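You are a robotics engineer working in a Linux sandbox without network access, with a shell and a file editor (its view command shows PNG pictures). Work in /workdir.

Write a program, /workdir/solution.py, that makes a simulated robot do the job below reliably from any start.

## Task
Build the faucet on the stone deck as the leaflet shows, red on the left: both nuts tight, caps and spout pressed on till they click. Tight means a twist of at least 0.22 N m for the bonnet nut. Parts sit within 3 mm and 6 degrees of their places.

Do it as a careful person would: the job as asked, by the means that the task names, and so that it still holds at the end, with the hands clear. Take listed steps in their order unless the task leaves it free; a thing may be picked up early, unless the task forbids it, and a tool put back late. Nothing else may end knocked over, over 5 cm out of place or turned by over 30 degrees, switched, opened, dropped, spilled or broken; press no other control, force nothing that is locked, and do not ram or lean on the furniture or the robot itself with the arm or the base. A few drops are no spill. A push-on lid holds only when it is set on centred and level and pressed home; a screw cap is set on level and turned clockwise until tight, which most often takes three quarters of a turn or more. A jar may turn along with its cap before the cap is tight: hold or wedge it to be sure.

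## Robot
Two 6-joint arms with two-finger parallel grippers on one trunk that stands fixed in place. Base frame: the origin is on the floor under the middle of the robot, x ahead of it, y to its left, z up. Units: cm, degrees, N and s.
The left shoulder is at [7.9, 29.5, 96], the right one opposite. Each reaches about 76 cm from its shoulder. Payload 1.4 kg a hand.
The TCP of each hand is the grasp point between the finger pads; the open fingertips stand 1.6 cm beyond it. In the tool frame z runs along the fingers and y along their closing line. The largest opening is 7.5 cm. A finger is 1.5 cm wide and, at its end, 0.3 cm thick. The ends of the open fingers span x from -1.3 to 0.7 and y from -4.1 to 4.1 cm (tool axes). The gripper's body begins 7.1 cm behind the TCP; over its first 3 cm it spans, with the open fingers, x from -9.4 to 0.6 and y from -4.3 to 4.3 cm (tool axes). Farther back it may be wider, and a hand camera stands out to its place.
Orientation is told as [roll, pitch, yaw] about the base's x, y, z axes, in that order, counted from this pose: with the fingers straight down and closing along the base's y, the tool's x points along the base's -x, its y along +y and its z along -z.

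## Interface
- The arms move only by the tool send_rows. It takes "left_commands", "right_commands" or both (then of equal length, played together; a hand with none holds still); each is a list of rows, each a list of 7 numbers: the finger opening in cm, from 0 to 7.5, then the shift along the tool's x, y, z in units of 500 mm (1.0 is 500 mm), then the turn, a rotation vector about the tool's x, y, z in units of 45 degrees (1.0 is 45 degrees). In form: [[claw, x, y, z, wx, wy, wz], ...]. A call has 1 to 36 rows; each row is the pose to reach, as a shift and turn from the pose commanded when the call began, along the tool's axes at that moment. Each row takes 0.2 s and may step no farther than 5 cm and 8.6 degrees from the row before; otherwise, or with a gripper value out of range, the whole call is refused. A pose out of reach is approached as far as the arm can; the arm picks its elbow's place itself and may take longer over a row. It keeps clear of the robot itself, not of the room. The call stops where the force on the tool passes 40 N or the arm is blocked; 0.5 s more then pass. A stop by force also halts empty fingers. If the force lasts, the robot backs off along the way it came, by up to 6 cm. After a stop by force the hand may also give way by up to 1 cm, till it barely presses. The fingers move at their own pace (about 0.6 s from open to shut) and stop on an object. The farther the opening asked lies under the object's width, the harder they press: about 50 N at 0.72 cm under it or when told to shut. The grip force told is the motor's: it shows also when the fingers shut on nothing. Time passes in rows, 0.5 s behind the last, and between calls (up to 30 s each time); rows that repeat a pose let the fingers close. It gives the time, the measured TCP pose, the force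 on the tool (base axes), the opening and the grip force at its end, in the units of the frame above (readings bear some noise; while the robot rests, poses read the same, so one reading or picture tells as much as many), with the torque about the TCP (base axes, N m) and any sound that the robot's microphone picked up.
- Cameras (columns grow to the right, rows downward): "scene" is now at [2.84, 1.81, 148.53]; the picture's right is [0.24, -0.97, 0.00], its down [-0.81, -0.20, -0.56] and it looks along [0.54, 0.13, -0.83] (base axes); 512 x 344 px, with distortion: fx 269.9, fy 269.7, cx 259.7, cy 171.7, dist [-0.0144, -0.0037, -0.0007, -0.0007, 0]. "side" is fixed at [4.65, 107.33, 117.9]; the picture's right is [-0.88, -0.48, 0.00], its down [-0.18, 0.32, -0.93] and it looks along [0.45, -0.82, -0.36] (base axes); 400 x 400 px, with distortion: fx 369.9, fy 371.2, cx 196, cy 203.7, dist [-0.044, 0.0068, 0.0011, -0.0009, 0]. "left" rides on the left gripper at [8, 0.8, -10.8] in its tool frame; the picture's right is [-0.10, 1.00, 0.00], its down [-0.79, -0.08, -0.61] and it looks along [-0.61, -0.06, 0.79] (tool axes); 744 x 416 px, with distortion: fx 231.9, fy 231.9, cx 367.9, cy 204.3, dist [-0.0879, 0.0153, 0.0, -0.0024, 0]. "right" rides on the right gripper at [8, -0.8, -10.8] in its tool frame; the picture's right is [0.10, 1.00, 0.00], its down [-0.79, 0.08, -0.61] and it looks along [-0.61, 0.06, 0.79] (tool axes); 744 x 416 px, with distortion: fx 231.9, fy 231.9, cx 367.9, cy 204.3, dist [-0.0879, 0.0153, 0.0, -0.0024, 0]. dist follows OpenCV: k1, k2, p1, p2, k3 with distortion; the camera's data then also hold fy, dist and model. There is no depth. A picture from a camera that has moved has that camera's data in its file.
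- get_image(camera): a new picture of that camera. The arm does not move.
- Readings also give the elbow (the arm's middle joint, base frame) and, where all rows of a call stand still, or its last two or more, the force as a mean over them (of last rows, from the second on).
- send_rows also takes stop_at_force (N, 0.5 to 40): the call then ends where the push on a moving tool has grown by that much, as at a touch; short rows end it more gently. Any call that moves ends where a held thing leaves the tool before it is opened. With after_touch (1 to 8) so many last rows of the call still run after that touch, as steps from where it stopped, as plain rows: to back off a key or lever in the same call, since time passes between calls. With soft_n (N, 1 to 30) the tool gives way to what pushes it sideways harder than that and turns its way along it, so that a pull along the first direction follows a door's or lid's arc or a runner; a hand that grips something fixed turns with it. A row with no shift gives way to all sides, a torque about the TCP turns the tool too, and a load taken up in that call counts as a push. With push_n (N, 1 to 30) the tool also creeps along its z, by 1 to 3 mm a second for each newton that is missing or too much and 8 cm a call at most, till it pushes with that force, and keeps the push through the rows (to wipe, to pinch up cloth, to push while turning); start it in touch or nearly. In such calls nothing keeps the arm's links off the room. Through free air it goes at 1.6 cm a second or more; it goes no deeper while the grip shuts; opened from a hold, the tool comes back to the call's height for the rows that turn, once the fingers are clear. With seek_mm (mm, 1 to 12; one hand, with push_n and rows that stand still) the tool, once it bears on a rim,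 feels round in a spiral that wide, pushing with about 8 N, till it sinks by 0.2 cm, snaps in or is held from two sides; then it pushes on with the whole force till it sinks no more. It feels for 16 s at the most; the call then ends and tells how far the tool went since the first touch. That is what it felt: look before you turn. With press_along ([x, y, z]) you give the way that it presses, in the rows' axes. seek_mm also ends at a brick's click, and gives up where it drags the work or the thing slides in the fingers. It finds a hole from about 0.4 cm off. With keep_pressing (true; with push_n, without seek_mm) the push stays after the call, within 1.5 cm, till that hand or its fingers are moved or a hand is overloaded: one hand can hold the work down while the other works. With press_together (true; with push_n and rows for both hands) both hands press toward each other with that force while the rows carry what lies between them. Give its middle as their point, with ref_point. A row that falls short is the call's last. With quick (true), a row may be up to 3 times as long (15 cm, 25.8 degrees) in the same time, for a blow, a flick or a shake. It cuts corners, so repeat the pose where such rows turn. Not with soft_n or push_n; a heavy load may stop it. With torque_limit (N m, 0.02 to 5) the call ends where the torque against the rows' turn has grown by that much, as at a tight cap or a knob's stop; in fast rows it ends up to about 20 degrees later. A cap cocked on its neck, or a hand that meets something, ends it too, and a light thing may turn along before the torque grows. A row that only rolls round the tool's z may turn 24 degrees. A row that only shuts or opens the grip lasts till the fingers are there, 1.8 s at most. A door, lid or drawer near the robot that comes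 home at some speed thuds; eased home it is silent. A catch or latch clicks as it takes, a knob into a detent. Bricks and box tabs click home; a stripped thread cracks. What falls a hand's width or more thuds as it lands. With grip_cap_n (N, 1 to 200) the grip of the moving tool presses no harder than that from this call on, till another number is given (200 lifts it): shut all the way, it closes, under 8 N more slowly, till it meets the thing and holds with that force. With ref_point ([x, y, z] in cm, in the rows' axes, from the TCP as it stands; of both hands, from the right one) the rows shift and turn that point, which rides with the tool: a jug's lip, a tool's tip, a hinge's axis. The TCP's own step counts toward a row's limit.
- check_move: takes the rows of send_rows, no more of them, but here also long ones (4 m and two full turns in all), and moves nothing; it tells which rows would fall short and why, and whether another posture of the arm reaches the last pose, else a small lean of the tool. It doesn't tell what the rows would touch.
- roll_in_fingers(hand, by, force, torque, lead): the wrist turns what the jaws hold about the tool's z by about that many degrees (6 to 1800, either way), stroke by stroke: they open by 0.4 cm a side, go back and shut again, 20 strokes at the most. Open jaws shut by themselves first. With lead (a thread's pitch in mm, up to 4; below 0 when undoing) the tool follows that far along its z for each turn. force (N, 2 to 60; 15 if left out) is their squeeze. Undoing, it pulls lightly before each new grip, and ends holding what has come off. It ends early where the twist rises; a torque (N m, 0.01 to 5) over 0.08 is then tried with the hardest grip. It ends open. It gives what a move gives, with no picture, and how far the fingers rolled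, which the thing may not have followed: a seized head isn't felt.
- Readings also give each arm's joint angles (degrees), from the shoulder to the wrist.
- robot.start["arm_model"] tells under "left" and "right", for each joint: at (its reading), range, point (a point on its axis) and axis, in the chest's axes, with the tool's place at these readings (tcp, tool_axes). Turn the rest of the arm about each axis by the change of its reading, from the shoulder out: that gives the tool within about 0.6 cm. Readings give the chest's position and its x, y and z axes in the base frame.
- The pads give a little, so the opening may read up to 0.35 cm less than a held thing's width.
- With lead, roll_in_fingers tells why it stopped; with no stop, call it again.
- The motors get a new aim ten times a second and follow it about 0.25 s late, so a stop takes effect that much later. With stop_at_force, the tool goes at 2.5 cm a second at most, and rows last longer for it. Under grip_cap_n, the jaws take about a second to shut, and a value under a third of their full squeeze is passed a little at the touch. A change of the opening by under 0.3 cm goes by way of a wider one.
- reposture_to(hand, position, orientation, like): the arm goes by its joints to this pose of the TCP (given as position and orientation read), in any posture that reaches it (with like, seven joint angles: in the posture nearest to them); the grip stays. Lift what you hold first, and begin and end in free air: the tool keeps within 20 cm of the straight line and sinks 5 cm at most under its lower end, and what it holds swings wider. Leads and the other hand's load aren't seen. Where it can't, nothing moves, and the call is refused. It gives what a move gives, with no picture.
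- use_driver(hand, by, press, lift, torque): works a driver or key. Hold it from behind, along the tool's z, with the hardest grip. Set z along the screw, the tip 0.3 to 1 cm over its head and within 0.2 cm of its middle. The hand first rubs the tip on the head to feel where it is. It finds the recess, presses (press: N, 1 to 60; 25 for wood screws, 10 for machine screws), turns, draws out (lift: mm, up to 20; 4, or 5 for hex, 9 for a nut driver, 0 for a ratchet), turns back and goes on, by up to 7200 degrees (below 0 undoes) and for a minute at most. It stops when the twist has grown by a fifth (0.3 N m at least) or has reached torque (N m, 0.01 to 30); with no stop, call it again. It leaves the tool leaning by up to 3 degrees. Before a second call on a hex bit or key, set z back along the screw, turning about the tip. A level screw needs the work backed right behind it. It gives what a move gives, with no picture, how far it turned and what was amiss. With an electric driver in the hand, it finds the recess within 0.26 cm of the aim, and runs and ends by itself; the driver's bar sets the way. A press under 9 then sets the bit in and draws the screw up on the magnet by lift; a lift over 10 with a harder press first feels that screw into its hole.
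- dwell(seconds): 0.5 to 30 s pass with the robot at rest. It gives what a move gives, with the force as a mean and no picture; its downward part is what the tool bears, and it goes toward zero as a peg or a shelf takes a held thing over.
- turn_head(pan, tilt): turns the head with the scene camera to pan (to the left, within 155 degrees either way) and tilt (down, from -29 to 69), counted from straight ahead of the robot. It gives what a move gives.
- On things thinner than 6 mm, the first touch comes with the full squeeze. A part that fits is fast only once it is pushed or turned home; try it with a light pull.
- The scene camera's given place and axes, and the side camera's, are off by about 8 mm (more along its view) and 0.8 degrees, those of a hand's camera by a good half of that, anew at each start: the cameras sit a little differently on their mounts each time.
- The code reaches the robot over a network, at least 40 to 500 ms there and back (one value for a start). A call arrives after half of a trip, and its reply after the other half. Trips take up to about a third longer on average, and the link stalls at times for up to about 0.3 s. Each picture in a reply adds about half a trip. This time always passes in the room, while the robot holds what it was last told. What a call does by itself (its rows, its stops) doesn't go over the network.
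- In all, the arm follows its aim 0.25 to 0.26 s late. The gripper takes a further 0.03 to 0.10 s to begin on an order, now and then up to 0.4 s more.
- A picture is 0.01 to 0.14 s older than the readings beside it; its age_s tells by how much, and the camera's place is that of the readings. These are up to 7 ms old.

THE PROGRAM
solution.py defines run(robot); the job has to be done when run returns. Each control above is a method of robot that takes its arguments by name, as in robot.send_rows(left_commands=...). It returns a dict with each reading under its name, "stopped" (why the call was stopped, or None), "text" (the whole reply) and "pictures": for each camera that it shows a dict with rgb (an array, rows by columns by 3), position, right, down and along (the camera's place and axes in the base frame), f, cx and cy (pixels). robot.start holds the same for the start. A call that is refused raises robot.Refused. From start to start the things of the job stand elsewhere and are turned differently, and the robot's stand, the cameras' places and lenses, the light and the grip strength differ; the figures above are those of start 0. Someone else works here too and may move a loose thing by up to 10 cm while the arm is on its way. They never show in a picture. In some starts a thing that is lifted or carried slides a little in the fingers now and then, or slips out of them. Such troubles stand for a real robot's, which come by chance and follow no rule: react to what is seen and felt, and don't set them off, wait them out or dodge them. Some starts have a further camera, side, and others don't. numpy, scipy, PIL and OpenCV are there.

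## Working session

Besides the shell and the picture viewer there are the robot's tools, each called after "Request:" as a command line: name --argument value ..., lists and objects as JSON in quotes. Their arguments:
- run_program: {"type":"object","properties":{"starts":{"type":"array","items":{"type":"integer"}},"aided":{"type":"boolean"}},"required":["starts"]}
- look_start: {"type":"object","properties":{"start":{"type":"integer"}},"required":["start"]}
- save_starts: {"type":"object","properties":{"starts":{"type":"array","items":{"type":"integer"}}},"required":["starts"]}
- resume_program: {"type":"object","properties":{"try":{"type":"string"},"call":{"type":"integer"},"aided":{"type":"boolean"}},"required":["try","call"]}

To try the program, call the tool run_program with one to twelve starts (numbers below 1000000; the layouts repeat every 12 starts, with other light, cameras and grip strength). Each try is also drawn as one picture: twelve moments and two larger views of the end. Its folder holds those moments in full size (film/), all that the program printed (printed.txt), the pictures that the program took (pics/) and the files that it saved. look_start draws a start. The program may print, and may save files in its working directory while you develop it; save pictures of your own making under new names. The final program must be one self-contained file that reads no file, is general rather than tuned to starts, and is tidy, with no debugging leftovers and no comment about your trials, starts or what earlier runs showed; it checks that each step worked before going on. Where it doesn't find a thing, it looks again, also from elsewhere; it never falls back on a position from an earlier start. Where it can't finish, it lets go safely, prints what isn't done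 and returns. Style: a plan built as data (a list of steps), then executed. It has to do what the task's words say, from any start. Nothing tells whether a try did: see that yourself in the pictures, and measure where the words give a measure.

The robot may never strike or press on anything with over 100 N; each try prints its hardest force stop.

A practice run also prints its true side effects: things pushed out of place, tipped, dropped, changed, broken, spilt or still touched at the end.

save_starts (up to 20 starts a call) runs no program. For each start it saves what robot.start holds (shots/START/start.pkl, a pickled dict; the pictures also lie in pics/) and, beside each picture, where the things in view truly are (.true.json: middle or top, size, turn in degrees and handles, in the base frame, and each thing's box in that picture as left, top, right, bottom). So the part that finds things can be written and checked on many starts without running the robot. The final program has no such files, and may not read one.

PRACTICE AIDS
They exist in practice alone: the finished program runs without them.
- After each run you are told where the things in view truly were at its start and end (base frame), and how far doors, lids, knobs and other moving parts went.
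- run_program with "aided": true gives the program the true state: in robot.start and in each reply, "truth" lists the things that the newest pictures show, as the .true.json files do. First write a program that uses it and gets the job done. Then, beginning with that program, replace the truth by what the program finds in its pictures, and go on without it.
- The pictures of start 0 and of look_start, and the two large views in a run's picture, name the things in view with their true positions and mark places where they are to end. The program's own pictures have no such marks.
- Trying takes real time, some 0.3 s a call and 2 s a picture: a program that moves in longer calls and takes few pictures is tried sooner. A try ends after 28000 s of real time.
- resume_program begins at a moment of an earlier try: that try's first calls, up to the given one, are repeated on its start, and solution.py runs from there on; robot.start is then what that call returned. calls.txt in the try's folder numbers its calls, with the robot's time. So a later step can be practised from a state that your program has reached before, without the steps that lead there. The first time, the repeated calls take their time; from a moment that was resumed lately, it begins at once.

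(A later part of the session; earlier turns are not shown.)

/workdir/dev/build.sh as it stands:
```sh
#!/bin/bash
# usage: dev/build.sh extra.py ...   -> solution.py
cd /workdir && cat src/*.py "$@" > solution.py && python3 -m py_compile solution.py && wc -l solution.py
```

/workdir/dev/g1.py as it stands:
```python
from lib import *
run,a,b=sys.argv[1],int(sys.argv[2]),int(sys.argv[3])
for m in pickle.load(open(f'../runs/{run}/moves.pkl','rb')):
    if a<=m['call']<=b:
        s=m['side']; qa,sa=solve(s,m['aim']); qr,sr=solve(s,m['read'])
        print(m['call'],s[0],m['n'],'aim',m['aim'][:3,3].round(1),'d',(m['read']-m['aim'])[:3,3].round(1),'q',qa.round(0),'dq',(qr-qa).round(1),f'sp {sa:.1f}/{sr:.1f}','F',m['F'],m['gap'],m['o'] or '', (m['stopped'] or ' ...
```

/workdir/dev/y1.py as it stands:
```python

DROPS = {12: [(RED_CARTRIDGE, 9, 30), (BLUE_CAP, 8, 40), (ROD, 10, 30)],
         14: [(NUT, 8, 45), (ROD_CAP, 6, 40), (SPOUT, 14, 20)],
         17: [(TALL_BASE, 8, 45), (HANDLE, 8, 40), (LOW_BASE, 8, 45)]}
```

```bash
cd /workdir && cut -c1-220 runs/020_start12/trace.txt | head -120
```

```text
STEP 0 find_all call 0 t 0 cpu 1
  surveyed, missing: []
  off: []
STEP 1 fit red cartridge hot call 17 t 37.6 cpu 40
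  approach red cartridge at [38.25 36.63 74.08] left lean 30 tip 2.8 off 4 spare 28.6
    look[19] d:T.78 t:T.86 t:T.82 ch:T.71 rc:T.71 err [-0.03 -0.12  0.11] tilt 0/0
    look[21] rc:T.69 err [-0.03 -0.12  0.11] tilt 0/0
    crept in 4, miss [-0.06  0.06 -0.03]
    shut gap 1.55 force 49.9
    look[28] rc:T.62/.63 err [ 0.18 -0.09  0.2 ] tilt 0/1 deckpos [-18.03   7.39] foot -2.9
  FORCED DROP (9, 30)
fit red cartridge hot: the red cartridge slipped out of the fingers
  searched[33] red cartridge: truth [([45.7, 33.2, 75.1], 99)] (array([41.22, 34.09, 75.74]), '', 'err [-0.05 -0.1  -0.33] tilt 99/105')
  approach red cartridge at [41.22 34.09 75.74] left lean 125 tip 3.8 bite 0.55 off 5 spare 18.4
    look[39] d:T.78 t:T.87 t:T.84 tb:T.82 ch:T.36/.39 rc:T.78 err [-0.08 -0.13 -0.15] tilt 99/105
    look[41] rc:T.71 err [-0.12 -0.14 -0.07] tilt 99/104
    crept in 7, miss [0.12 0.06 0.17]
    shut gap 1.55 force 50.1
    look[51] rc:T.74 err [0.1  0.   0.13] tilt 98/102 deckpos [-11.5   5.5] foot -3.7
  set_down at [36.1  29.7  75.66] tilt 99 left lean 125 tip 3.8 bite 0.55 off 61 spare 24.9
    look[53] d:T.78 rc:T.85 err [ 0.06 -0.02  0.05] tilt 97/99 deckpos [-18.37   3.78] foot -4.1
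    press[55] 3  F [-1.5 -0.4  3.7] gap 1.55 foot [-20.57   0.57  -4.75]
  searched[58] red cartridge: truth [([38.8, 31.3, 75.1], 99)] (array([36.22, 29.5 , 75.69]), '', 'err [ 0.04 -0.11 -0.26] tilt 99/104')
  approach red cartridge at [36.22 29.5  75.69] left lean 78 tip 2.8 off 61 spare 11.3
    look[65] d:T.83 tb:T.91 tb:T.88 rc:T.72 err [-0.05 -0.11 -0.1 ] tilt 99/104
    look[67] rc:T.71 err [-0.05 -0.11 -0.08] tilt 99/104
    crept in 4, miss [ 0.05  0.05 -0.3 ]
    press[72] 2  F [2.1 2.7 3. ] gap 3.37 foot 
    shut gap 1.55 force 49.7
    look[75] rc:T.66/.68 err [ 0.09 -0.16  0.16] tilt 99/102 deckpos [-17.87   3.69] foot -4.4
  insert left lean 78 tip 2.8 off -3 spare 26.6
    look[79] d:T.73/.75 rc:T.70 err [ 0.11  0.02 -0.  ] tilt 3/1 deckpos [-1.38 10.18] foot 5.2
    look[81] d:T.78 rc:T.70 err [0.17 0.05 0.01] tilt 2/1 deckpos [-1.28 10.18] foot 2.9
    crept in 3, miss [ 0.04 -0.02  0.  ]
    look[85] d:T.78 rc:T.70 err [ 0.16 -0.02  0.03] tilt 2/1 deckpos [-0.98 10.28] foot 2.3
    crept in 1, miss [ 0.01  0.04 -0.02]
    press[87] 9  F [-14.5  -1.9  12. ] gap 1.55 foot [-0.52 10.08 -0.02]
    look[91] d:T.79 rc:T.75 err [-0.14  0.02  0.03] tilt 0/0 deckpos [-0.88 10.19] foot -0.0
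STEP 2 press_home red cartridge hot call 91 t 208.8 cpu 72
STEP 5 fit bonnet nut hot call 91 t 208.8 cpu 72
  approach bonnet nut at [51.12 51.78 74.36] left lean 30 tip 0.45 off 47 spare 9.2
    look[96] d:T.82 t:T.90 eh:T.94 lb:T.89 bn:T.00 err [-0.13 -0.05  0.02] tilt 0/0
    look[98] bn:T.99 err [-0.11 -0.05  0.01] tilt 0/0
    crept in 4, miss [-0.08 -0.04 -0.03]
    shut gap 3.66 force 50.0
    look[105] bn:T.92 err [-0.04  0.11  0.2 ] tilt 0/0 deckpos [-4.69 22.42] foot -2.8
  insert left lean 30 tip 0.45 off -3 spare 10.5
    look[108] d:T.79 rc:T.78 bn:T.86 err [0.03 0.06 0.01] tilt 0/1 deckpos [-1.38 10.48] foot 10.8
    look[110] d:T.80 rc:T.72 bn:T.81 err [-0.03 -0.03  0.01] tilt 1/0 deckpos [-1.08 10.28] foot 9.2
    crept in 3, miss [-0.05  0.02  0.08]
    look[114] d:T.81 rc:T.76 bn:T.81 err [-0.05  0.01  0.03] tilt 1/0 deckpos [-0.78 10.19] foot 8.0
    crept in 5, miss [0.01 0.05 0.02]
    press[120] 6  F [-1.8  1.6  9.1] gap 3.66 foot [-1.12 10.05  1.5 ]
    look[124] d:T.79 rc:T.79 bn:T.87 err [-0.09 -0.01  0.01] tilt 0/1 deckpos [-0.88 10.19] foot 1.6
STEP 6 press_home bonnet nut hot call 124 t 262.5 cpu 75
STEP 7 tighten bonnet nut hot call 124 t 262.5 cpu 75
  approach bonnet nut at [55.32 39.52 82.13] left lean 30 tip 0.45 off 58 spare 5.7
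    look[127] d:T.73/.72 t:T.93 rc:T.78 bn:T.84 err [-0.05 -0.02 -0.01] tilt 0/1 deckpos [-0.88 10.19] foot 1.6
    look[129] bn:T.83 err [-0.06 -0.01 -0.  ] tilt 0/1 deckpos [-0.88 10.19] foot 1.6
    crept in 4, miss [ 0.   -0.04 -0.07]
    shut gap 3.55 force 49.6
    swung to -118 of -120 F [-6.6 -2.1 -1.6] T [0.01 0.39 0.09] gap 3.55
    shut gap 3.66 force 49.9
    swung to -119 of -120 F [-9.8 -4.2 -1.6] T [0.06 0.14 0.14] gap 3.63
    shut gap 3.7 force 49.6
    swung to -119 of -120 F [-10.6  -4.    1.9] T [0.08 0.05 0.11] gap 3.7
    shut gap 3.63 force 50.2
    swung to -119 of -120 F [-9.7 -4.4  0.1] T [ 0.12 -0.03  0.16] gap 3.59
    shut gap 3.59 force 50.1
    swung to -119 of -120 F [-9.2 -2.9  0. ] T [-0.1   0.17  0.12] gap 3.55
    shut gap 3.66 force 49.3
    swung to -119 of -120 F [-6.3 -2.7 -1. ] T [-0.05  0.17  0.1 ] gap 3.66
    shut gap 3.7 force 49.6
    swung to -119 of -120 F [-9.2 -4.3 -1.5] T [-0.03  0.26  0.09] gap 3.7
    shut gap 3.55 force 49.8
    swung to -119 of -120 F [-4.9 -2.5  0.3] T [-0.02  0.36  0.09] gap 3.55
    shut gap 3.63 force 50.6
    swung to -119 of -120 F [-10.8  -4.4  -0.7] T [0.1  0.03 0.12] gap 3.63
    shut gap 3.7 force 49.7
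    [171] stopped in row 7 (left hand): the torque grew by the amount asked; the commanded pose is now the measured one
    swung to -24 of -120 F [-10.3   0.1  -1.1] T [-0.03 -0.17 -0.25] gap 3.7
CLICKED []
END [] calls 180 t 428.4 cpu 77
```

```bash
cd /workdir && cd dev && python3 g1.py 020_start12 170 180 | cut -c1-200; cd ..; grep -il "nut" runs/020_start12/*.txt; dev/build.sh dev/spy.py dev/y1.py
```

```text
170 l 1 aim [56.6 37.4 84.1] d [-0.   0.1  0.1] q [ -5.  49.  67.  49. 114.  62.] dq [-0.1  0.1 -0.5  0.7 -0.1 -0.1] sp 5.5/5.4 F [-12.3  -0.3   0.5] 3.7 {'grip_cap_n': 200.0} 
171 l 22 aim [56.  38.1 84.3] d [ 0.4 -0.5 -0. ] q [-15.  51.  63.  53.  61. -61.] dq [  8.4  -8.6  16.3 -20.7  45.1  97.1] sp 4.7/8.2 F [-10.3   0.1  -1.1] 3.7 {'torque_limit': 0.15} stopped in row 7
172 l 3 aim [56.4 37.6 84.3] d [-0.   0.2 -0. ] q [ -7.  42.  81.  31. 104.  32.] dq [ 0.   0.5 -1.   1.4  1.3  3.1] sp 8.6/8.3 F [ 6.4 -1.3  2.2] 3.7  
173 l 3 aim [56.4 37.6 84.4] d [-0.   0.1 -0. ] q [ -7.  41.  82.  29. 102.  28.] dq [ 0.1  0.2 -0.3  0.8  1.7  3.8] sp 8.9/8.8 F [ 7.6 -1.7  2.5] 3.7  
174 l 3 aim [56.4 37.6 84.4] d [-0.1  0.1 -0. ] q [ -7.  41.  83.  28. 100.  24.] dq [ 0.2  0.3 -0.6  1.2  1.9  4.7] sp 9.2/9.0 F [ 7.3 -1.5  2.5] 3.7  
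175 l 1 aim [56.4 37.6 84.4] d [-0.3  0.1 -0.3] q [ -7.  41.  83.  28. 100.  24.] dq [0.1 0.2 0.3 0.4 1.4 2.2] sp 9.2/9.2 F [ 5.4  1.  -1.4] 5.51  
176 l 5 aim [56.3 37.7 86.3] d [-0.  -0.  -0.4] q [ -7.  39.  80.  33. 102.  29.] dq [ 0.   0.3  0.4 -0.5  0.3  0.8] sp 8.4/8.5 F [-0.2  1.  -4.7] 5.51  
177 l 3 aim [56.3 37.7 87.4] d [-0.   0.  -0.3] q [ -7.  39.  79.  35. 102.  29.] dq [-0.   0.1  0.4 -0.4  0.2  1.1] sp 8.1/8.2 F [ 2.1  0.5 -3. ] 5.51  
179 l 16 aim [ 56.1  37.6 101.2] d [ 0.2 -0.1  0.2] q [ -7.  40.  45.  67. 102.  30.] dq [ 0.1 -0.2  0.2 -0.5 -0.  -0. ] sp 1.9/1.9 F [-11.2  -0.6  -5. ] 5.51  
180 l 16 aim [ 25.6  51.1 101.1] d [ 0.2  0.3 -0. ] q [-49.   2.  95.  71.  88.   4.] dq [ 0.1  0.3 -0.2 -0.6  0.4  0.7] sp 12.5/12.4 F [4.3 3.1 2.7] 5.51  
runs/020_start12/trace.txt
2348 solution.py
```

Request:
run_program --starts '[1,11,3,4,7,8,24,14,17]' --aided true

```text
start 1: the program ran to its end; ended at 1831 s after 990 calls; force stops 0; side effects: none; picture: runs/021_start1/film.png
truly, at the start (base frame, cm): faucet deck middle [61.8, 14.6, 80.2], turned -91.0 degrees; red cartridge middle [49.0, 19.3, 77.9], turned -17.0 degrees; tall handle base middle [45.8, 32.9, 76.3], turned -19.0 degrees; cross handle middle [49.2, 44.5, 75.5], turned -125.0 degrees; blue cartridge middle [47.7, 3.7, 77.9], turned -67.0 degrees; tall handle base middle [76.0, -6.3, 76.3], turned 151.0 degrees; cross handle middle [41.4, 19.1, 75.1], turned -104.0 degrees; spout gasket middle [63.6, 56.0, 75.5], turned -91.0 degrees; low spout base middle [41.6, 59.6, 75.4], turned 157.0 degrees; lift rod middle [50.5, -22.5, 79.1], turned -90.0 degrees; bonnet nut middle [56.9, 44.6, 75.3], turned -91.0 degrees; red index cap middle [54.3, 60.1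, 75.1], turned 142.0 degrees; bonnet nut middle [52.6, -12.7, 75.3], turned -31.0 degrees; blue index cap middle [44.6, -21.9, 75.1], turned 35.0 degrees; gooseneck spout middle [62.3, -22.0, 81.4], turned -90.0 degrees; white rod cap middle [43.5, -37.3, 75.1], turned -94.0 degrees
truly, at the end (base frame, cm): faucet deck middle [61.9, 14.6, 80.2], turned -91.0 degrees; red cartridge middle [61.1, 24.8, 84.5], turned -12.0 degrees; tall handle base middle [61.1, 24.7, 82.9], turned -31.0 degrees; cross handle middle [61.1, 24.8, 86.5], turned 179.0 degrees; blue cartridge middle [60.6, 4.5, 84.5], turned -54.0 degrees; tall handle base middle [76.0, -6.3, 76.3], turned 151.0 degrees; cross handle middle [60.6, 4.5, 86.5], turned -92.0 degrees; spout gasket middle [60.9, 14.6, 80.8], turned -125.0 degrees; low spout base middle [60.9, 14.6, 82.1], turned 89.0 degrees; lift rod middle [65.7, 14.5, 85.3], turned -49.0 degrees; bonnet nut middle [61.0, 24.8, 82.7], turned -128.0 degrees; red index cap middle [71.6, 38.5, 75.1], turned 82.0 degrees; bonnet nut middle [60.7, 4.4, 82.7], turned -34.0 degrees; blue index cap middle [60.6, 4.5, 88.4], turned 59.0 degrees; gooseneck spout middle [56.8, 14.1, 90.3], turned -83.0 degrees; white rod cap middle [65.7, 14.5, 90.1], turned -11.0 degrees
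END [13, 22] calls 990 t 1830.7 cpu 242

start 11: the program ran to its end; ended at 2552 s after 1336 calls; force stops 0; side effects: none; picture: runs/021_start11/film.png
truly, at the start (base frame, cm): faucet deck middle [56.9, 15.3, 80.2], turned -93.0 degrees; red cartridge middle [41.9, 19.5, 77.9], turned -143.0 degrees; tall handle base middle [50.1, 50.8, 76.7], turned 142.0 degrees; cross handle middle [39.9, 30.7, 75.1], turned -29.0 degrees; blue cartridge middle [50.3, -33.2, 77.9], turned -138.0 degrees; tall handle base middle [71.2, 13.6, 76.3], turned -104.0 degrees; cross handle middle [43.2, 11.9, 75.1], turned 92.0 degrees; spout gasket middle [65.0, 53.5, 75.5], turned -90.0 degrees; low spout base middle [77.1, 51.8, 75.1], turned -6.0 degrees; lift rod middle [50.5, -22.5, 79.1], turned -90.0 degrees; bonnet nut middle [61.8, 40.6, 75.3], turned 120.0 degrees; red index cap middle [42.6, 43.7, 75.1], turned -37.0 degrees; bonnet nut middle [59.0, -6.6, 75.3], turned 41.0 degrees; blue index cap middle [52.4, -15.6, 75.1], turned -112.0 degrees; gooseneck spout middle [62.3, -22.0, 81.4], turned -90.0 degrees; white rod cap middle [38.0, -21.7, 75.1], turned 36.0 degrees
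truly, at the end (base frame, cm): faucet deck middle [56.5, 15.2, 80.2], turned -95.0 degrees; red cartridge middle [56.5, 25.4, 84.5], turned -132.0 degrees; tall handle base middle [56.4, 25.4, 82.9], turned 109.0 degrees; cross handle middle [56.5, 25.4, 86.5], turned -6.0 degrees; blue cartridge middle [54.6, 5.2, 84.5], turned -107.0 degrees; tall handle base middle [54.6, 5.2, 82.9], turned -113.0 degrees; cross handle middle [54.6, 5.2, 86.5], turned 83.0 degrees; spout gasket middle [55.5, 15.3, 80.8], turned -121.0 degrees; low spout base middle [55.5, 15.3, 82.1], turned -3.0 degrees; lift rod middle [60.3, 14.8, 85.3], turned -57.0 degrees; bonnet nut middle [56.5, 25.4, 82.7], turned 83.0 degrees; red index cap middle [56.5, 25.4, 88.4], turned -64.0 degrees; blue index cap middle [54.6, 5.2, 88.4], turned -92.0 degrees; gooseneck spout middle [51.5, 14.3, 90.3], turned -76.0 degrees; white rod cap middle [60.3, 14.8, 90.1], turned 90.0 degrees; blue valve tray middle [53.8, 43.6, 74.9], turned -94.0 degrees
END [34] calls 1336 t 2552.2 cpu 528

start 3: the program ran to its end; ended at 2764 s after 1007 calls; force stops 2, the hardest at 47 N; side effects: fa spout on the floor; picture: runs/021_start3/film.png
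truly, at the start (base frame, cm): faucet deck middle [55.0, 26.0, 80.2], turned -90.0 degrees; red cartridge middle [66.1, 25.4, 77.9], turned 153.0 degrees; tall handle base middle [40.5, 29.5, 76.3], turned 157.0 degrees; cross handle middle [38.4, 59.4, 75.5], turned 149.0 degrees; blue cartridge middle [59.8, -23.0, 77.9], turned 97.0 degrees; tall handle base middle [37.3, 11.4, 76.3], turned 6.0 degrees; cross handle middle [40.8, -26.4, 75.1], turned 37.0 degrees; spout gasket middle [60.0, 63.5, 75.5], turned -90.0 degrees; low spout base middle [43.6, 72.9, 75.1], turned -53.0 degrees; lift rod middle [45.5, -12.5, 79.1], turned -90.0 degrees; bonnet nut middle [49.1, 55.9, 75.3], turned -131.0 degrees; red index cap middle [35.4, 68.4, 75.1], turned 150.0 degrees; bonnet nut middle [56.9, -4.1, 75.3], turned 95.0 degrees; blue index cap middle [46.7, -8.0, 75.1], turned 152.0 degrees; gooseneck spout middle [57.3, -12.0, 81.4], turned -90.0 degrees; white rod cap middle [35.1, -11.5, 75.5], turned -132.0 degrees
truly, at the end (base frame, cm): faucet deck middle [55.0, 26.0, 80.2], turned -90.0 degrees; red cartridge middle [54.0, 36.2, 84.5], turned 149.0 degrees; tall handle base middle [54.0, 36.2, 82.9], turned 166.0 degrees; cross handle middle [54.0, 36.2, 86.5], turned 91.0 degrees; tall handle base middle [54.1, 15.9, 82.9], turned 21.0 degrees; cross handle middle [54.1, 15.8, 86.5], turned 180.0 degrees; spout gasket middle [54.1, 26.0, 80.8], turned -117.0 degrees; low spout base middle [54.1, 26.0, 82.1], turned -106.0 degrees; lift rod middle [58.8, 26.0, 85.3], turned -49.0 degrees; bonnet nut middle [54.0, 36.2, 82.7], turned -162.0 degrees; red index cap middle [54.0, 36.2, 88.4], turned 33.0 degrees; bonnet nut middle [54.0, 15.8, 82.7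], turned 91.0 degrees; blue index cap middle [54.1, 15.8, 88.4], turned -179.0 degrees; gooseneck spout middle [5.1, 22.2, 4.2], turned -146.0 degrees; white rod cap middle [58.8, 26.0, 90.1], turned -45.0 degrees; blue valve tray middle [50.0, 55.5, 74.9], turned -82.0 degrees
END [35] calls 1007 t 2764.2 cpu 962

start 4: the program ran to its end; ended at 1377 s after 705 calls; force stops 0; side effects: none; picture: runs/021_start4/film.png
truly, at the start (base frame, cm): faucet deck middle [56.3, 16.9, 80.2], turned -87.0 degrees; red cartridge middle [70.3, 50.3, 77.9], turned 102.0 degrees; tall handle base middle [42.0, 17.9, 76.3], turned -28.0 degrees; cross handle middle [40.9, 55.2, 75.5], turned 148.0 degrees; blue cartridge middle [70.1, -15.1, 77.9], turned -106.0 degrees; tall handle base middle [32.9, 28.9, 76.3], turned 19.0 degrees; cross handle middle [37.0, 2.3, 75.1], turned -60.0 degrees; spout gasket middle [60.0, 53.5, 75.5], turned -90.0 degrees; low spout base middle [51.9, 56.7, 75.4], turned 141.0 degrees; lift rod middle [45.5, -22.5, 79.1], turned -90.0 degrees; bonnet nut middle [53.1, 46.9, 75.3], turned 126.0 degrees; red index cap middle [40.9, 64.1, 74.8], turned 173.0 degrees; bonnet nut middle [52.2, -16.5, 75.3], turned -135.0 degrees; blue index cap middle [38.5, -18.7, 75.1], turned -90.0 degrees; gooseneck spout middle [57.3, -22.0, 81.4], turned -90.0 degrees; white rod cap middle [34.4, -32.2, 75.1], turned 163.0 degrees
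truly, at the end (base frame, cm): faucet deck middle [56.3, 16.9, 80.2], turned -87.0 degrees; red cartridge middle [54.8, 26.9, 84.5], turned 71.0 degrees; tall handle base middle [55.9, 6.7, 82.9], turned -38.0 degrees; cross handle middle [54.8, 27.0, 86.5], turned 93.0 degrees; blue cartridge middle [55.8, 6.7, 84.5], turned -74.0 degrees; tall handle base middle [54.8, 26.9, 82.9], turned -12.0 degrees; cross handle middle [55.8, 6.7, 86.5], turned 2.0 degrees; spout gasket middle [55.4, 16.8, 80.8], turned -113.0 degrees; low spout base middle [55.4, 16.8, 82.1], turned 67.0 degrees; lift rod middle [60.0, 17.1, 85.4], turned -56.0 degrees; bonnet nut middle [54.8, 27.0, 82.7], turned 86.0 degrees; red index cap middle [54.8, 26.9, 88.4], turned 120.0 degrees; bonnet nut middle [55.8, 6.7, 82.7], turned -141.0 degrees; blue index cap middle [55.8, 6.7, 88.4], turned -61.0 degrees; gooseneck spout middle [56.9, -22.1, 81.4], turned -90.0 degrees; white rod cap middle [59.8, 17.1, 90.1], turned -143.0 degrees
END [33] calls 705 t 1377.0 cpu 175

start 7: the program ran to its end; ended at 1293 s after 692 calls; force stops 0; side effects: none; picture: runs/021_start7/film.png
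truly, at the start (base frame, cm): faucet deck middle [55.9, 13.1, 80.2], turned -92.0 degrees; red cartridge middle [32.6, 27.2, 77.9], turned 116.0 degrees; tall handle base middle [50.1, 46.5, 76.7], turned -13.0 degrees; cross handle middle [43.0, 15.5, 75.1], turned -176.0 degrees; blue cartridge middle [75.9, -16.3, 77.9], turned 42.0 degrees; tall handle base middle [47.7, -41.2, 76.3], turned 93.0 degrees; cross handle middle [34.4, 20.3, 75.1], turned 0.0 degrees; spout gasket middle [59.6, 50.1, 75.5], turned -88.0 degrees; low spout base middle [37.9, 39.7, 75.4], turned -3.0 degrees; lift rod middle [44.9, -25.9, 79.1], turned -88.0 degrees; bonnet nut middle [50.9, 37.6, 75.3], turned 69.0 degrees; red index cap middle [38.5, 53.7, 75.1], turned 150.0 degrees; bonnet nut middle [52.4, -13.1, 75.3], turned -88.0 degrees; blue index cap middle [48.7, -19.3, 75.1], turned 117.0 degrees; gooseneck spout middle [56.7, -25.0, 81.4], turned -88.0 degrees; white rod cap middle [34.5, -24.9, 75.5], turned 14.0 degrees
truly, at the end (base frame, cm): faucet deck middle [55.9, 13.1, 80.2], turned -92.0 degrees; red cartridge middle [55.4, 23.3, 84.5], turned 108.0 degrees; tall handle base middle [55.4, 23.3, 82.9], turned -41.0 degrees; cross handle middle [54.5, 3.0, 86.5], turned 176.0 degrees; blue cartridge middle [54.5, 3.0, 84.5], turned 67.0 degrees; tall handle base middle [54.4, 3.0, 82.9], turned 142.0 degrees; cross handle middle [55.4, 23.3, 86.5], turned -2.0 degrees; spout gasket middle [55.0, 13.1, 80.8], turned -118.0 degrees; low spout base middle [55.0, 13.2, 82.1], turned -26.0 degrees; lift rod middle [59.6, 13.0, 85.4], turned -40.0 degrees; bonnet nut middle [55.3, 23.3, 82.7], turned 37.0 degrees; red index cap middle [55.4, 23.3, 88.4],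 turned 48.0 degrees; bonnet nut middle [54.5, 3.0, 82.7], turned -91.0 degrees; blue index cap middle [54.5, 3.0, 88.4], turned 150.0 degrees; gooseneck spout middle [50.8, 13.4, 90.3], turned -94.0 degrees; white rod cap middle [59.4, 13.1, 90.1], turned 82.0 degrees
END [] calls 692 t 1292.9 cpu 111

start 8: the program ran to its end; ended at 1226 s after 643 calls; force stops 0; side effects: none; picture: runs/021_start8/film.png
truly, at the start (base frame, cm): faucet deck middle [53.6, 10.4, 80.2], turned -94.0 degrees; red cartridge middle [42.6, 22.4, 77.9], turned 172.0 degrees; tall handle base middle [44.7, 34.0, 76.7], turned -18.0 degrees; cross handle middle [64.5, 39.1, 75.5], turned 160.0 degrees; blue cartridge middle [64.5, 4.4, 77.9], turned -29.0 degrees; tall handle base middle [35.3, -28.1, 76.7], turned 158.0 degrees; cross handle middle [34.7, 2.8, 75.1], turned -162.0 degrees; spout gasket middle [60.0, 48.5, 75.5], turned -90.0 degrees; low spout base middle [40.1, 58.8, 75.1], turned 58.0 degrees; lift rod middle [43.6, -26.9, 79.1], turned -92.0 degrees; bonnet nut middle [56.1, 35.1, 75.3], turned 147.0 degrees; red index cap middle [35.9, 48.2, 75.1], turned -166.0 degrees; bonnet nut middle [53.8, -11.7, 75.3], turned -94.0 degrees; blue index cap middle [44.8, -23.2, 75.1], turned 54.0 degrees; gooseneck spout middle [55.4, -26.7, 81.4], turned -92.0 degrees; white rod cap middle [36.0, -36.9, 75.1], turned -6.0 degrees
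truly, at the end (base frame, cm): faucet deck middle [53.6, 10.4, 80.2], turned -94.0 degrees; red cartridge middle [53.3, 20.6, 84.5], turned -179.0 degrees; tall handle base middle [53.3, 20.6, 82.9], turned -32.0 degrees; cross handle middle [64.5, 39.0, 75.5], turned 160.0 degrees; blue cartridge middle [52.0, 0.3, 84.5], turned -52.0 degrees; tall handle base middle [52.0, 0.3, 82.9], turned -129.0 degrees; cross handle middle [52.0, 0.3, 86.5], turned -94.0 degrees; spout gasket middle [52.6, 10.5, 80.8], turned -138.0 degrees; low spout base middle [52.6, 10.4, 82.1], turned -25.0 degrees; lift rod middle [57.4, 10.1, 85.3], turned -56.0 degrees; red index cap middle [53.3, 20.6, 88.4], turned -172.0 degrees; bonnet nut middle [52.0, 0.3, 82.7], turned -136.0 degrees; blue index cap middle [52.0, 0.3, 88.4], turned 150.0 degrees; gooseneck spout middle [48.5, 10.7, 90.3], turned -94.0 degrees; white rod cap middle [57.4, 10.1, 90.1], turned -6.0 degrees; blue valve tray middle [50.0, 42.9, 74.9], turned -90.0 degrees
END [15] calls 643 t 1225.5 cpu 139

start 24: the program ran to its end; ended at 1369 s after 719 calls; force stops 1, the hardest at 46 N; side effects: none; picture: runs/021_start24/film.png
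truly, at the start (base frame, cm): faucet deck middle [57.0, 27.3, 80.2], turned -91.0 degrees; red cartridge middle [39.1, 35.2, 77.9], turned -78.0 degrees; tall handle base middle [34.8, 20.5, 76.3], turned -80.0 degrees; cross handle middle [35.1, 43.1, 75.3], turned -15.0 degrees; blue cartridge middle [51.3, -7.4, 78.3], turned 149.0 degrees; tall handle base middle [44.5, 20.8, 76.3], turned -56.0 degrees; cross handle middle [40.8, 3.6, 75.5], turned -77.0 degrees; spout gasket middle [60.0, 63.5, 75.5], turned -90.0 degrees; low spout base middle [50.0, 62.6, 75.4], turned -67.0 degrees; lift rod middle [45.5, -12.5, 79.1], turned -90.0 degrees; bonnet nut middle [52.5, 49.9, 75.3], turned 167.0 degrees; red index cap middle [40.4, 67.5, 75.1], turned -108.0 degrees; bonnet nut middle [53.5, 0.0, 75.3], turned -90.0 degrees; blue index cap middle [37.9, -15.4, 75.1], turned 168.0 degrees; gooseneck spout middle [57.3, -12.0, 81.4], turned -90.0 degrees; white rod cap middle [49.6, -22.3, 75.1], turned 43.0 degrees
truly, at the end (base frame, cm): faucet deck middle [57.1, 27.3, 80.2], turned -91.0 degrees; red cartridge middle [56.4, 37.5, 84.5], turned -76.0 degrees; tall handle base middle [55.9, 17.1, 82.9], turned -95.0 degrees; cross handle middle [56.4, 37.5, 86.5], turned -91.0 degrees; blue cartridge middle [55.9, 17.1, 84.5], turned 176.0 degrees; tall handle base middle [56.4, 37.5, 82.9], turned -37.0 degrees; cross handle middle [55.9, 17.1, 86.5], turned -90.0 degrees; spout gasket middle [56.1, 27.3, 80.8], turned -118.0 degrees; low spout base middle [56.2, 27.3, 82.1], turned -102.0 degrees; lift rod middle [60.9, 27.2, 85.3], turned -39.0 degrees; bonnet nut middle [56.3, 37.5, 82.7], turned 92.0 degrees; red index cap middle [56.4, 37.5,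 88.4], turned 174.0 degrees; bonnet nut middle [55.9, 17.2, 82.7], turned -80.0 degrees; blue index cap middle [55.9, 17.1, 88.4], turned -119.0 degrees; gooseneck spout middle [52.0, 27.3, 90.3], turned -90.0 degrees; white rod cap middle [60.9, 27.2, 90.1], turned 90.0 degrees
END [] calls 719 t 1368.7 cpu 113

start 14: the program ran to its end; ended at 2647 s after 1001 calls; force stops 0; side effects: fa finial broken; picture: runs/021_start14/film.png
truly, at the start (base frame, cm): faucet deck middle [55.0, 16.0, 80.2], turned -90.0 degrees; red cartridge middle [64.7, 32.2, 77.9], turned 164.0 degrees; tall handle base middle [41.6, 47.8, 76.7], turned 19.0 degrees; cross handle middle [41.5, 33.6, 75.1], turned -163.0 degrees; blue cartridge middle [44.5, 15.2, 77.9], turned -170.0 degrees; tall handle base middle [46.3, -10.0, 76.7], turned -90.0 degrees; cross handle middle [36.1, -8.5, 75.5], turned -56.0 degrees; spout gasket middle [59.2, 57.0, 75.5], turned -90.0 degrees; low spout base middle [47.2, 60.2, 75.4], turned 38.0 degrees; lift rod middle [45.5, -22.5, 79.1], turned -90.0 degrees; bonnet nut middle [54.1, 46.2, 75.3], turned 8.0 degrees; red index cap middle [40.8, 59.1, 75.1], turned 105.0 degrees; bonnet nut middle [46.4, -16.6, 75.3], turned -34.0 degrees; blue index cap middle [31.3, -18.3, 74.8], turned 2.0 degrees; gooseneck spout middle [57.3, -22.0, 81.4], turned -90.0 degrees; white rod cap middle [35.2, -23.7, 75.5], turned -110.0 degrees
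truly, at the end (base frame, cm): faucet deck middle [55.0, 16.0, 80.2], turned -90.0 degrees; red cartridge middle [54.1, 26.1, 84.5], turned 139.0 degrees; tall handle base middle [54.1, 26.1, 82.9], turned -18.0 degrees; cross handle middle [54.1, 26.1, 86.5], turned -180.0 degrees; blue cartridge middle [54.1, 5.8, 84.5], turned -177.0 degrees; tall handle base middle [54.0, 5.7, 82.9], turned -64.0 degrees; cross handle middle [54.1, 5.8, 86.5], turned -1.0 degrees; spout gasket middle [54.1, 15.9, 80.8], turned -123.0 degrees; low spout base middle [54.1, 16.0, 82.1], turned -38.0 degrees; lift rod middle [58.8, 16.0, 85.3], turned -56.0 degrees; bonnet nut middle [54.0, 26.1, 82.7], turned -59.0 degrees; red index cap middle [54.1, 26.1, 88.4], turned 60.0 degrees; bonnet nut middle [54.0, 5.8, 82.7], turned -13.0 degrees; blue index cap middle [54.1, 5.8, 88.4], turned 11.0 degrees; gooseneck spout middle [45.4, -18.4, 77.8], turned -90.0 degrees; white rod cap middle [-1620.2, -904.8, -5999.0], turned 102.0 degrees
END [31, 33] calls 1001 t 2646.5 cpu 1124

start 17: the program ran to its end; ended at 1355 s after 752 calls; force stops 0; side effects: none; picture: runs/021_start17/film.png
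truly, at the start (base frame, cm): faucet deck middle [50.6, 24.7, 80.2], turned 150.0 degrees; red cartridge middle [63.8, 45.8, 78.3], turned 90.0 degrees; tall handle base middle [46.3, 47.0, 76.7], turned -90.0 degrees; cross handle middle [37.9, 60.1, 75.5], turned -6.0 degrees; blue cartridge middle [64.2, 6.6, 77.9], turned 84.0 degrees; tall handle base middle [39.5, -27.9, 76.3], turned -72.0 degrees; cross handle middle [43.6, -0.7, 75.5], turned -9.0 degrees; spout gasket middle [60.0, 58.5, 75.5], turned -90.0 degrees; low spout base middle [48.6, 58.1, 75.4], turned -61.0 degrees; lift rod middle [45.8, -15.9, 79.1], turned -91.0 degrees; bonnet nut middle [54.4, 48.2, 75.3], turned -62.0 degrees; red index cap middle [50.4, 71.9, 74.8], turned 149.0 degrees; bonnet nut middle [56.8, -0.9, 75.3], turned 99.0 degrees; blue index cap middle [42.7, -10.8, 75.1], turned -179.0 degrees; gooseneck spout middle [57.6, -15.6, 81.4], turned -91.0 degrees; white rod cap middle [31.8, -12.4, 75.1], turned 110.0 degrees
truly, at the end (base frame, cm): faucet deck middle [50.7, 24.7, 80.2], turned 150.0 degrees; red cartridge middle [60.1, 20.5, 84.5], turned 64.0 degrees; tall handle base middle [42.3, 30.5, 82.9], turned -113.0 degrees; cross handle middle [42.3, 30.6, 86.5], turned -30.0 degrees; blue cartridge middle [42.3, 30.6, 84.5], turned 82.0 degrees; tall handle base middle [60.0, 20.5, 82.9], turned -8.0 degrees; cross handle middle [60.1, 20.5, 86.5], turned 60.0 degrees; spout gasket middle [51.2, 25.6, 80.8], turned -72.0 degrees; low spout base middle [51.1, 25.6, 82.1], turned -70.0 degrees; lift rod middle [48.7, 21.4, 85.3], turned -54.0 degrees; bonnet nut middle [42.3, 30.6, 82.7], turned -97.0 degrees; red index cap middle [60.0, 20.5, 88.4],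 turned 89.0 degrees; bonnet nut middle [60.0, 20.5, 82.7], turned 128.0 degrees; blue index cap middle [42.3, 30.6, 88.4], turned -130.0 degrees; gooseneck spout middle [53.1, 29.2, 90.3], turned 152.0 degrees; white rod cap middle [48.7, 21.4, 90.1], turned 147.0 degrees
END [] calls 752 t 1354.6 cpu 131
```

```bash
cd /workdir
for n in 1 11 3 4 7 8 24 14 17; do echo "== $n"; grep -nE "^(fit|press_home|tighten|square|inspect|stand_clear|find_all|FAILED|CLICKED|Trace|[A-Za-z]*Error)|FORCED" runs/021_start$n/trace.txt | cut -c1-130 | uniq -f1 -c | cut -c5-; done
```

```text
== 1
  1 87:fit bonnet nut cold: the bonnet nut slipped out of the fingers
  5 151:fit tall base cold: the tall base is out of reach
  2 166:fit tall base cold: the fingers missed the tall base
  1 174:FAILED 13
  1 229:fit red index cap hot: the left hand fell short
  1 236:press_home red index cap hot: the fingers missed the red index cap
  4 238:press_home red index cap hot: the red index cap is out of reach
  1 265:press_home red index cap hot: the left hand fell short
  1 271:press_home red index cap hot: the fingers missed the red index cap
  1 272:FAILED 22
  1 476:square spout shank: the spout does not turn into line
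  1 504:CLICKED ['cold', 'shank', 'guide']
== 11
  3 144:fit tall base cold: the left hand fell short
  2 277:fit low base shank: the left hand fell short
  1 359:press_home white rod cap guide: the white rod cap does not go home
  7 428:square spout shank: the spout does not turn into line
  1 675:FAILED 34
  1 685:CLICKED ['hot', 'cold', 'shank', 'guide']
== 3
  1 85:fit bonnet nut cold: the bonnet nut slipped out of the fingers
  1 184:fit cross handle cold: the cross handle slipped out of the fingers
  1 220:fit red index cap hot: the red index cap slipped out of the fingers
  1 222:fit red index cap hot: the red index cap is out of reach
  1 352:fit spout shank: the spout does not go on
  1 376:press_home spout shank: the fingers missed the spout
  1 378:press_home spout shank: the spout is out of reach
  5 382:press_home spout shank: cannot find the spout
  1 399:FAILED 35
  1 408:CLICKED ['hot', 'cold', 'guide']
== 4
  1 158:fit cross handle hot: the cross handle is not where it was
  7 318:fit spout shank: the right arm would be stretched too far
  1 343:FAILED 33
  1 357:CLICKED ['hot', 'cold', 'guide']
== 7
  1 299:press_home white rod cap guide: the left hand fell short
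  2 310:press_home white rod cap guide: the white rod cap does not go home
  1 360:CLICKED ['hot', 'cold', 'shank', 'guide']
== 8
  7 155:fit cross handle hot: the cross handle is out of reach
  1 168:FAILED 15
  1 329:CLICKED ['hot', 'cold', 'shank', 'guide']
== 24
  2 312:press_home white rod cap guide: the white rod cap does not go home
  1 373:CLICKED ['hot', 'cold', 'shank', 'guide']
== 14
  1 43:  FORCED DROP (8, 45)
  1 44:fit bonnet nut hot: the bonnet nut slipped out of the fingers
  1 295:  FORCED DROP (6, 40)
  1 297:fit white rod cap guide: the white rod cap slipped out of the fingers
  1 301:fit white rod cap guide: the white rod cap has moved
  2 305:fit white rod cap guide: the white rod cap is not where it was
  1 311:fit white rod cap guide: the white rod cap is out of reach
  1 318:fit white rod cap guide: the fingers missed the white rod cap
  1 322:fit white rod cap guide: the white rod cap is not where it was
  1 323:FAILED 31
  1 332:  FORCED DROP (14, 20)
  1 333:fit spout shank: the spout slipped out of the fingers
  6 337:fit spout shank: cannot find the spout
  1 358:FAILED 33
  1 369:CLICKED ['hot', 'cold']
== 17
  1 127:  FORCED DROP (8, 45)
  1 128:fit tall base hot: the tall base slipped out of the fingers
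  1 168:  FORCED DROP (8, 40)
  1 169:fit cross handle hot: the cross handle slipped out of the fingers
  1 263:  FORCED DROP (8, 45)
  1 264:fit low base shank: the low base slipped out of the fingers
  1 378:CLICKED ['hot', 'cold', 'shank', 'guide']
```

```bash
cd /workdir && sed -n '146,174p;215,272p' runs/021_start1/trace.txt | cut -c1-190
```

```text
    crept in 6, miss [ 0.05 -0.04  0.02]
    press[315] 7  F [-8.6  0.5  8.3] gap 4.62 foot [-0.81 10.23  1.07]
    look[319] d:T.68/.69 tb:T.42 err [0.11 0.09 0.02] tilt 0/2 deckpos [-0.98 10.08] foot -0.0
STEP 12 press_home tall base hot call 319 t 685.6 cpu 85
STEP 13 fit tall base cold call 319 t 685.6 cpu 85
fit tall base cold: the tall base is out of reach
  searched[319] tall base: truth [([61.0, 24.7, 82.9], 0), ([76.0, -6.3, 76.3], 0)] (array([75.81, -3.63, 73.86]), '', 'err [-0.16 -0.07  0.07] tilt 0/0')
fit tall base cold: the tall base is out of reach
  searched[325] tall base: truth [([61.0, 24.7, 82.9], 0), ([76.0, -6.3, 76.3], 0)] (array([ 66.  , -12.41,  76.74]), '', 'err [-10.76  -6.15   0.13] tilt 0/100')
fit tall base cold: the tall base is out of reach
  searched[329] tall base: truth [([61.0, 24.7, 82.9], 0), ([76.0, -6.3, 76.3], 0)] (array([75.77, -3.69, 73.96]), '', 'err [-0.07 -0.02  0.18] tilt 0/0')
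fit tall base cold: the tall base is out of reach
  searched[334] tall base: truth [([61.0, 24.7, 82.9], 0), ([76.0, -6.3, 76.3], 0)] (array([ 68.04, -21.56,  77.02]), '', 'err [-10.02 -15.81   0.43] tilt 0/100')
fit tall base cold: the tall base is out of reach
  searched[338] tall base: truth [([61.0, 24.7, 82.9], 0), ([76.0, -6.3, 76.3], 0)] (array([65.99, -3.21, 77.18]), '', 'err [-10.63  -1.24   0.76] tilt 0/96')
  approach tall base at [65.99 -3.21 77.18] right lean -75 tip 2.3 bite 0.9 off 44 spare 1.4 head-on
    look[344] d:F.33/.34 t:T.93 t:T.82 eh:T.83 bn:T.46 tb:T.44/.50 err [-10.82  -1.28   0.64] tilt 0/97
    look[346] tb:T.48/.52 err [-10.81  -1.31   0.65] tilt 0/99
    crept in 6, miss [-0.01 -0.02 -0.12]
    shut gap 0.0 force 37.2
fit tall base cold: the fingers missed the tall base
  searched[355] tall base: truth [([61.0, 24.7, 82.9], 0), ([76.0, -6.3, 76.3], 0)] (array([ 69.13, -11.09,  77.07]), '', 'err [-8.99 -5.94  0.6 ] tilt 0/98')
  approach tall base at [ 69.13 -11.09  77.07] right lean -45 tip 2.3 bite 0.9 off -40 spare 3.7
    look[361] t:T.81 eh:T.91 s:T.74 tb:T.09/.41 err [-9.9  -5.07  0.19] tilt 0/102
    look[363] tb:T.40/.45 err [-9.69 -5.14  0.05] tilt 0/102
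    crept in 5, miss [-0.05 -0.02 -0.09]
    shut gap 0.0 force 37.6
fit tall base cold: the fingers missed the tall base
FAILED 13
    shut gap 2.04 force 52.1
    look[449] ric:T.70/.71 err [-2.46  0.04  0.14] tilt 0/2 deckpos [-8.49 45.26] foot -2.7
  insert left lean 45 tip 0.35 off 3 spare 9.6
    look[452] d:T.59/.60 tb:F.10 ch:F.11/.17 ric:T.60/.68 err [-0.48  0.8  -0.34] tilt 1/10 deckpos [ 0.62 10.41] foot 11.7
    look[454] d:T.63/.57 tb:F.11 ch:F.17/.16 ric:T.73/.73 err [-0.37  0.52  0.02] tilt 6/3 deckpos [-0.57  9.69] foot 8.4
    crept in 5, miss [-0.05  0.04  0.13]
    look[460] d:T.64/.66 tb:F.12 ch:F.16/.15 ric:T.66/.66 err [-0.28  0.56 -0.09] tilt 7/2 deckpos [-0.27  9.6 ] foot 7.9
    crept in 4, miss [ 0.05 -0.04 -0.05]
    press[465] 5  F [-2.1 -0.4  5.1] gap 2.04 foot [-0.62 10.23  7.71]
    [466] the left tool went since the first touch: [0.14, -0.57, -0.73] | stopped in row 5 (left hand): it sank and bears again, or is held from two sides; the commanded pose is now the mea
    press[466] 8 {'seek_mm': 4} F [-1.9 -0.6  2.7] gap 2.0 foot [-0.22  9.68  7.08]
    press[467] 10  F [-5.1 -0.5 10.1] gap 2.0 foot [0.17 9.69 6.91]
    press[468] 16  F [-3.7 -2.2 11.5] gap 2.0 foot [0.53 9.48 6.08]
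    press[469] 1  F [-0.8 -1.1  9.2] gap 2.0 foot [0.5  9.5  6.12]
fit red index cap hot: the left hand fell short
STEP 22 press_home red index cap hot call 471 t 1025.8 cpu 178
  approach red index cap at [60.95 25.88 87.54] left lean 49 tip 0.35 off 4 spare 11.4
    look[474] d:T.63/.62 tb:F.17 ch:F.18/.18 ric:F.14 err [-5.17  5.99  6.67] tilt 90/2 deckpos [4.53 4.28] foot -0.5
    look[476] ric:F.18 err [-5.17  5.99  6.67] tilt 90/2 deckpos [4.53 4.28] foot -0.5
    crept in 5, miss [ 0.01 -0.07  0.1 ]
    shut gap 0.0 force 38.8
press_home red index cap hot: the fingers missed the red index cap
  searched[484] red index cap: truth [([66.4, 18.8, 81.7], 90)] (array([65.8 , 19.8 , 81.41]), '', 'err [ 0.01 -0.42 -0.15] tilt 90/89')
press_home red index cap hot: the red index cap is out of reach
  searched[488] red index cap: truth [([66.4, 18.8, 81.7], 90)] (array([64.45, 22.08, 81.63]), '', 'err [-0.6   0.56  0.06] tilt 90/89')
press_home red index cap hot: the red index cap is out of reach
  searched[492] red index cap: truth [([66.4, 18.8, 81.7], 90)] (array([65.62, 20.11, 81.53]), '', 'err [-0.03 -0.1  -0.04] tilt 90/90')
press_home red index cap hot: the red index cap is out of reach
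  searched[496] red index cap: truth [([66.4, 18.8, 81.7], 90)] (array([81.13, 24.54, 75.09]), '', 'err [15.46  2.68 -6.36] tilt 90/90')
press_home red index cap hot: the red index cap is out of reach
  searched[500] red index cap: truth [([66.4, 18.8, 81.7], 90)] (array([65.4 , 20.68, 80.61]), '', 'err [ 0.18 -0.19 -0.22] tilt 90/1')
  approach red index cap at [65.4  20.68 80.61] left lean 36 tip 0.35 off 2 spare 3.5
    look[507] d:T.70/.70 tb:T.43 ch:T.30/.33 ric:T.48/.47 err [ 0.09 -0.08 -0.25] tilt 90/1
    look[509] ric:T.61/.61 err [ 0.28 -0.06 -0.38] tilt 90/1
    crept in 7, miss [-0.06  0.01 -0.39]
    shut gap 2.26 force 52.2
    look[519] ric:F.26/.31 err [ 0.11 -0.36 -0.26] tilt 88/1 deckpos [4.72 4.58] foot 2.9
  insert left lean 36 tip 0.35 off 5 spare 6.9
    look[522] d:T.68/.68 tb:T.39 ch:T.23/.28 ric:T.54/.56 err [0.09 0.03 0.04] tilt 87/3 deckpos [-0.97  9.98] foot 10.2
    look[524] d:T.68/.68 tb:T.41 ch:T.15/.31 ric:T.52/.54 err [0.03 0.01 0.02] tilt 87/3 deckpos [-0.98 10.18] foot 7.8
    crept in 3, miss [-0.04 -0.05 -0.14]
    look[528] d:T.67/.67 tb:T.49 ch:T.30/.30 ric:T.51/.54 err [ 0.01 -0.07 -0.05] tilt 87/3 deckpos [-0.68 10.39] foot 7.6
    crept in 4, miss [-0.38  0.   -0.07]
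    press[533] 5  F [4.2 0.2 5.8] gap 2.26 foot [-0.23 10.21  7.83]
    [534] the left tool went since the first touch: [0.57, 0.48, -0.77] | stopped in row 5 (left hand): it sank and bears again, or is held from two sides; the commanded pose is now the meas
    press[534] 8 {'seek_mm': 4} F [-1.8  0.3  2.5] gap 2.26 foot [ 0.43 10.66  7.1 ]
    press[535] 10  F [0.3 0.4 6. ] gap 2.26 foot [ 0.77 10.74  6.71]
    press[536] 16  F [-4.6  0.7 17.6] gap 2.26 foot [ 0.92 10.82  6.28]
    press[537] 1  F [1.7 0.2 6.8] gap 2.26 foot [ 0.83 10.74  6.61]
    [538] heard: thud
press_home red index cap hot: the left hand fell short
  approach red index cap at [59.83 26.68 87.56] left lean 45 tip 0.35 off 5 spare 10.9
    look[542] d:T.71/.73 tb:T.44 ch:T.19/.30 ric:F.17 err [-10.41 -13.72  13.29] tilt 90/2 deckpos [ 9.38 24.07] foot -6.9
    look[544] ric:F.17 err [-10.41 -13.72  13.29] tilt 90/2 deckpos [ 9.38 24.07] foot -6.9
    crept in 4, miss [-0.02 -0.07 -0.03]
    shut gap 0.0 force 35.9
press_home red index cap hot: the fingers missed the red index cap
FAILED 22
```

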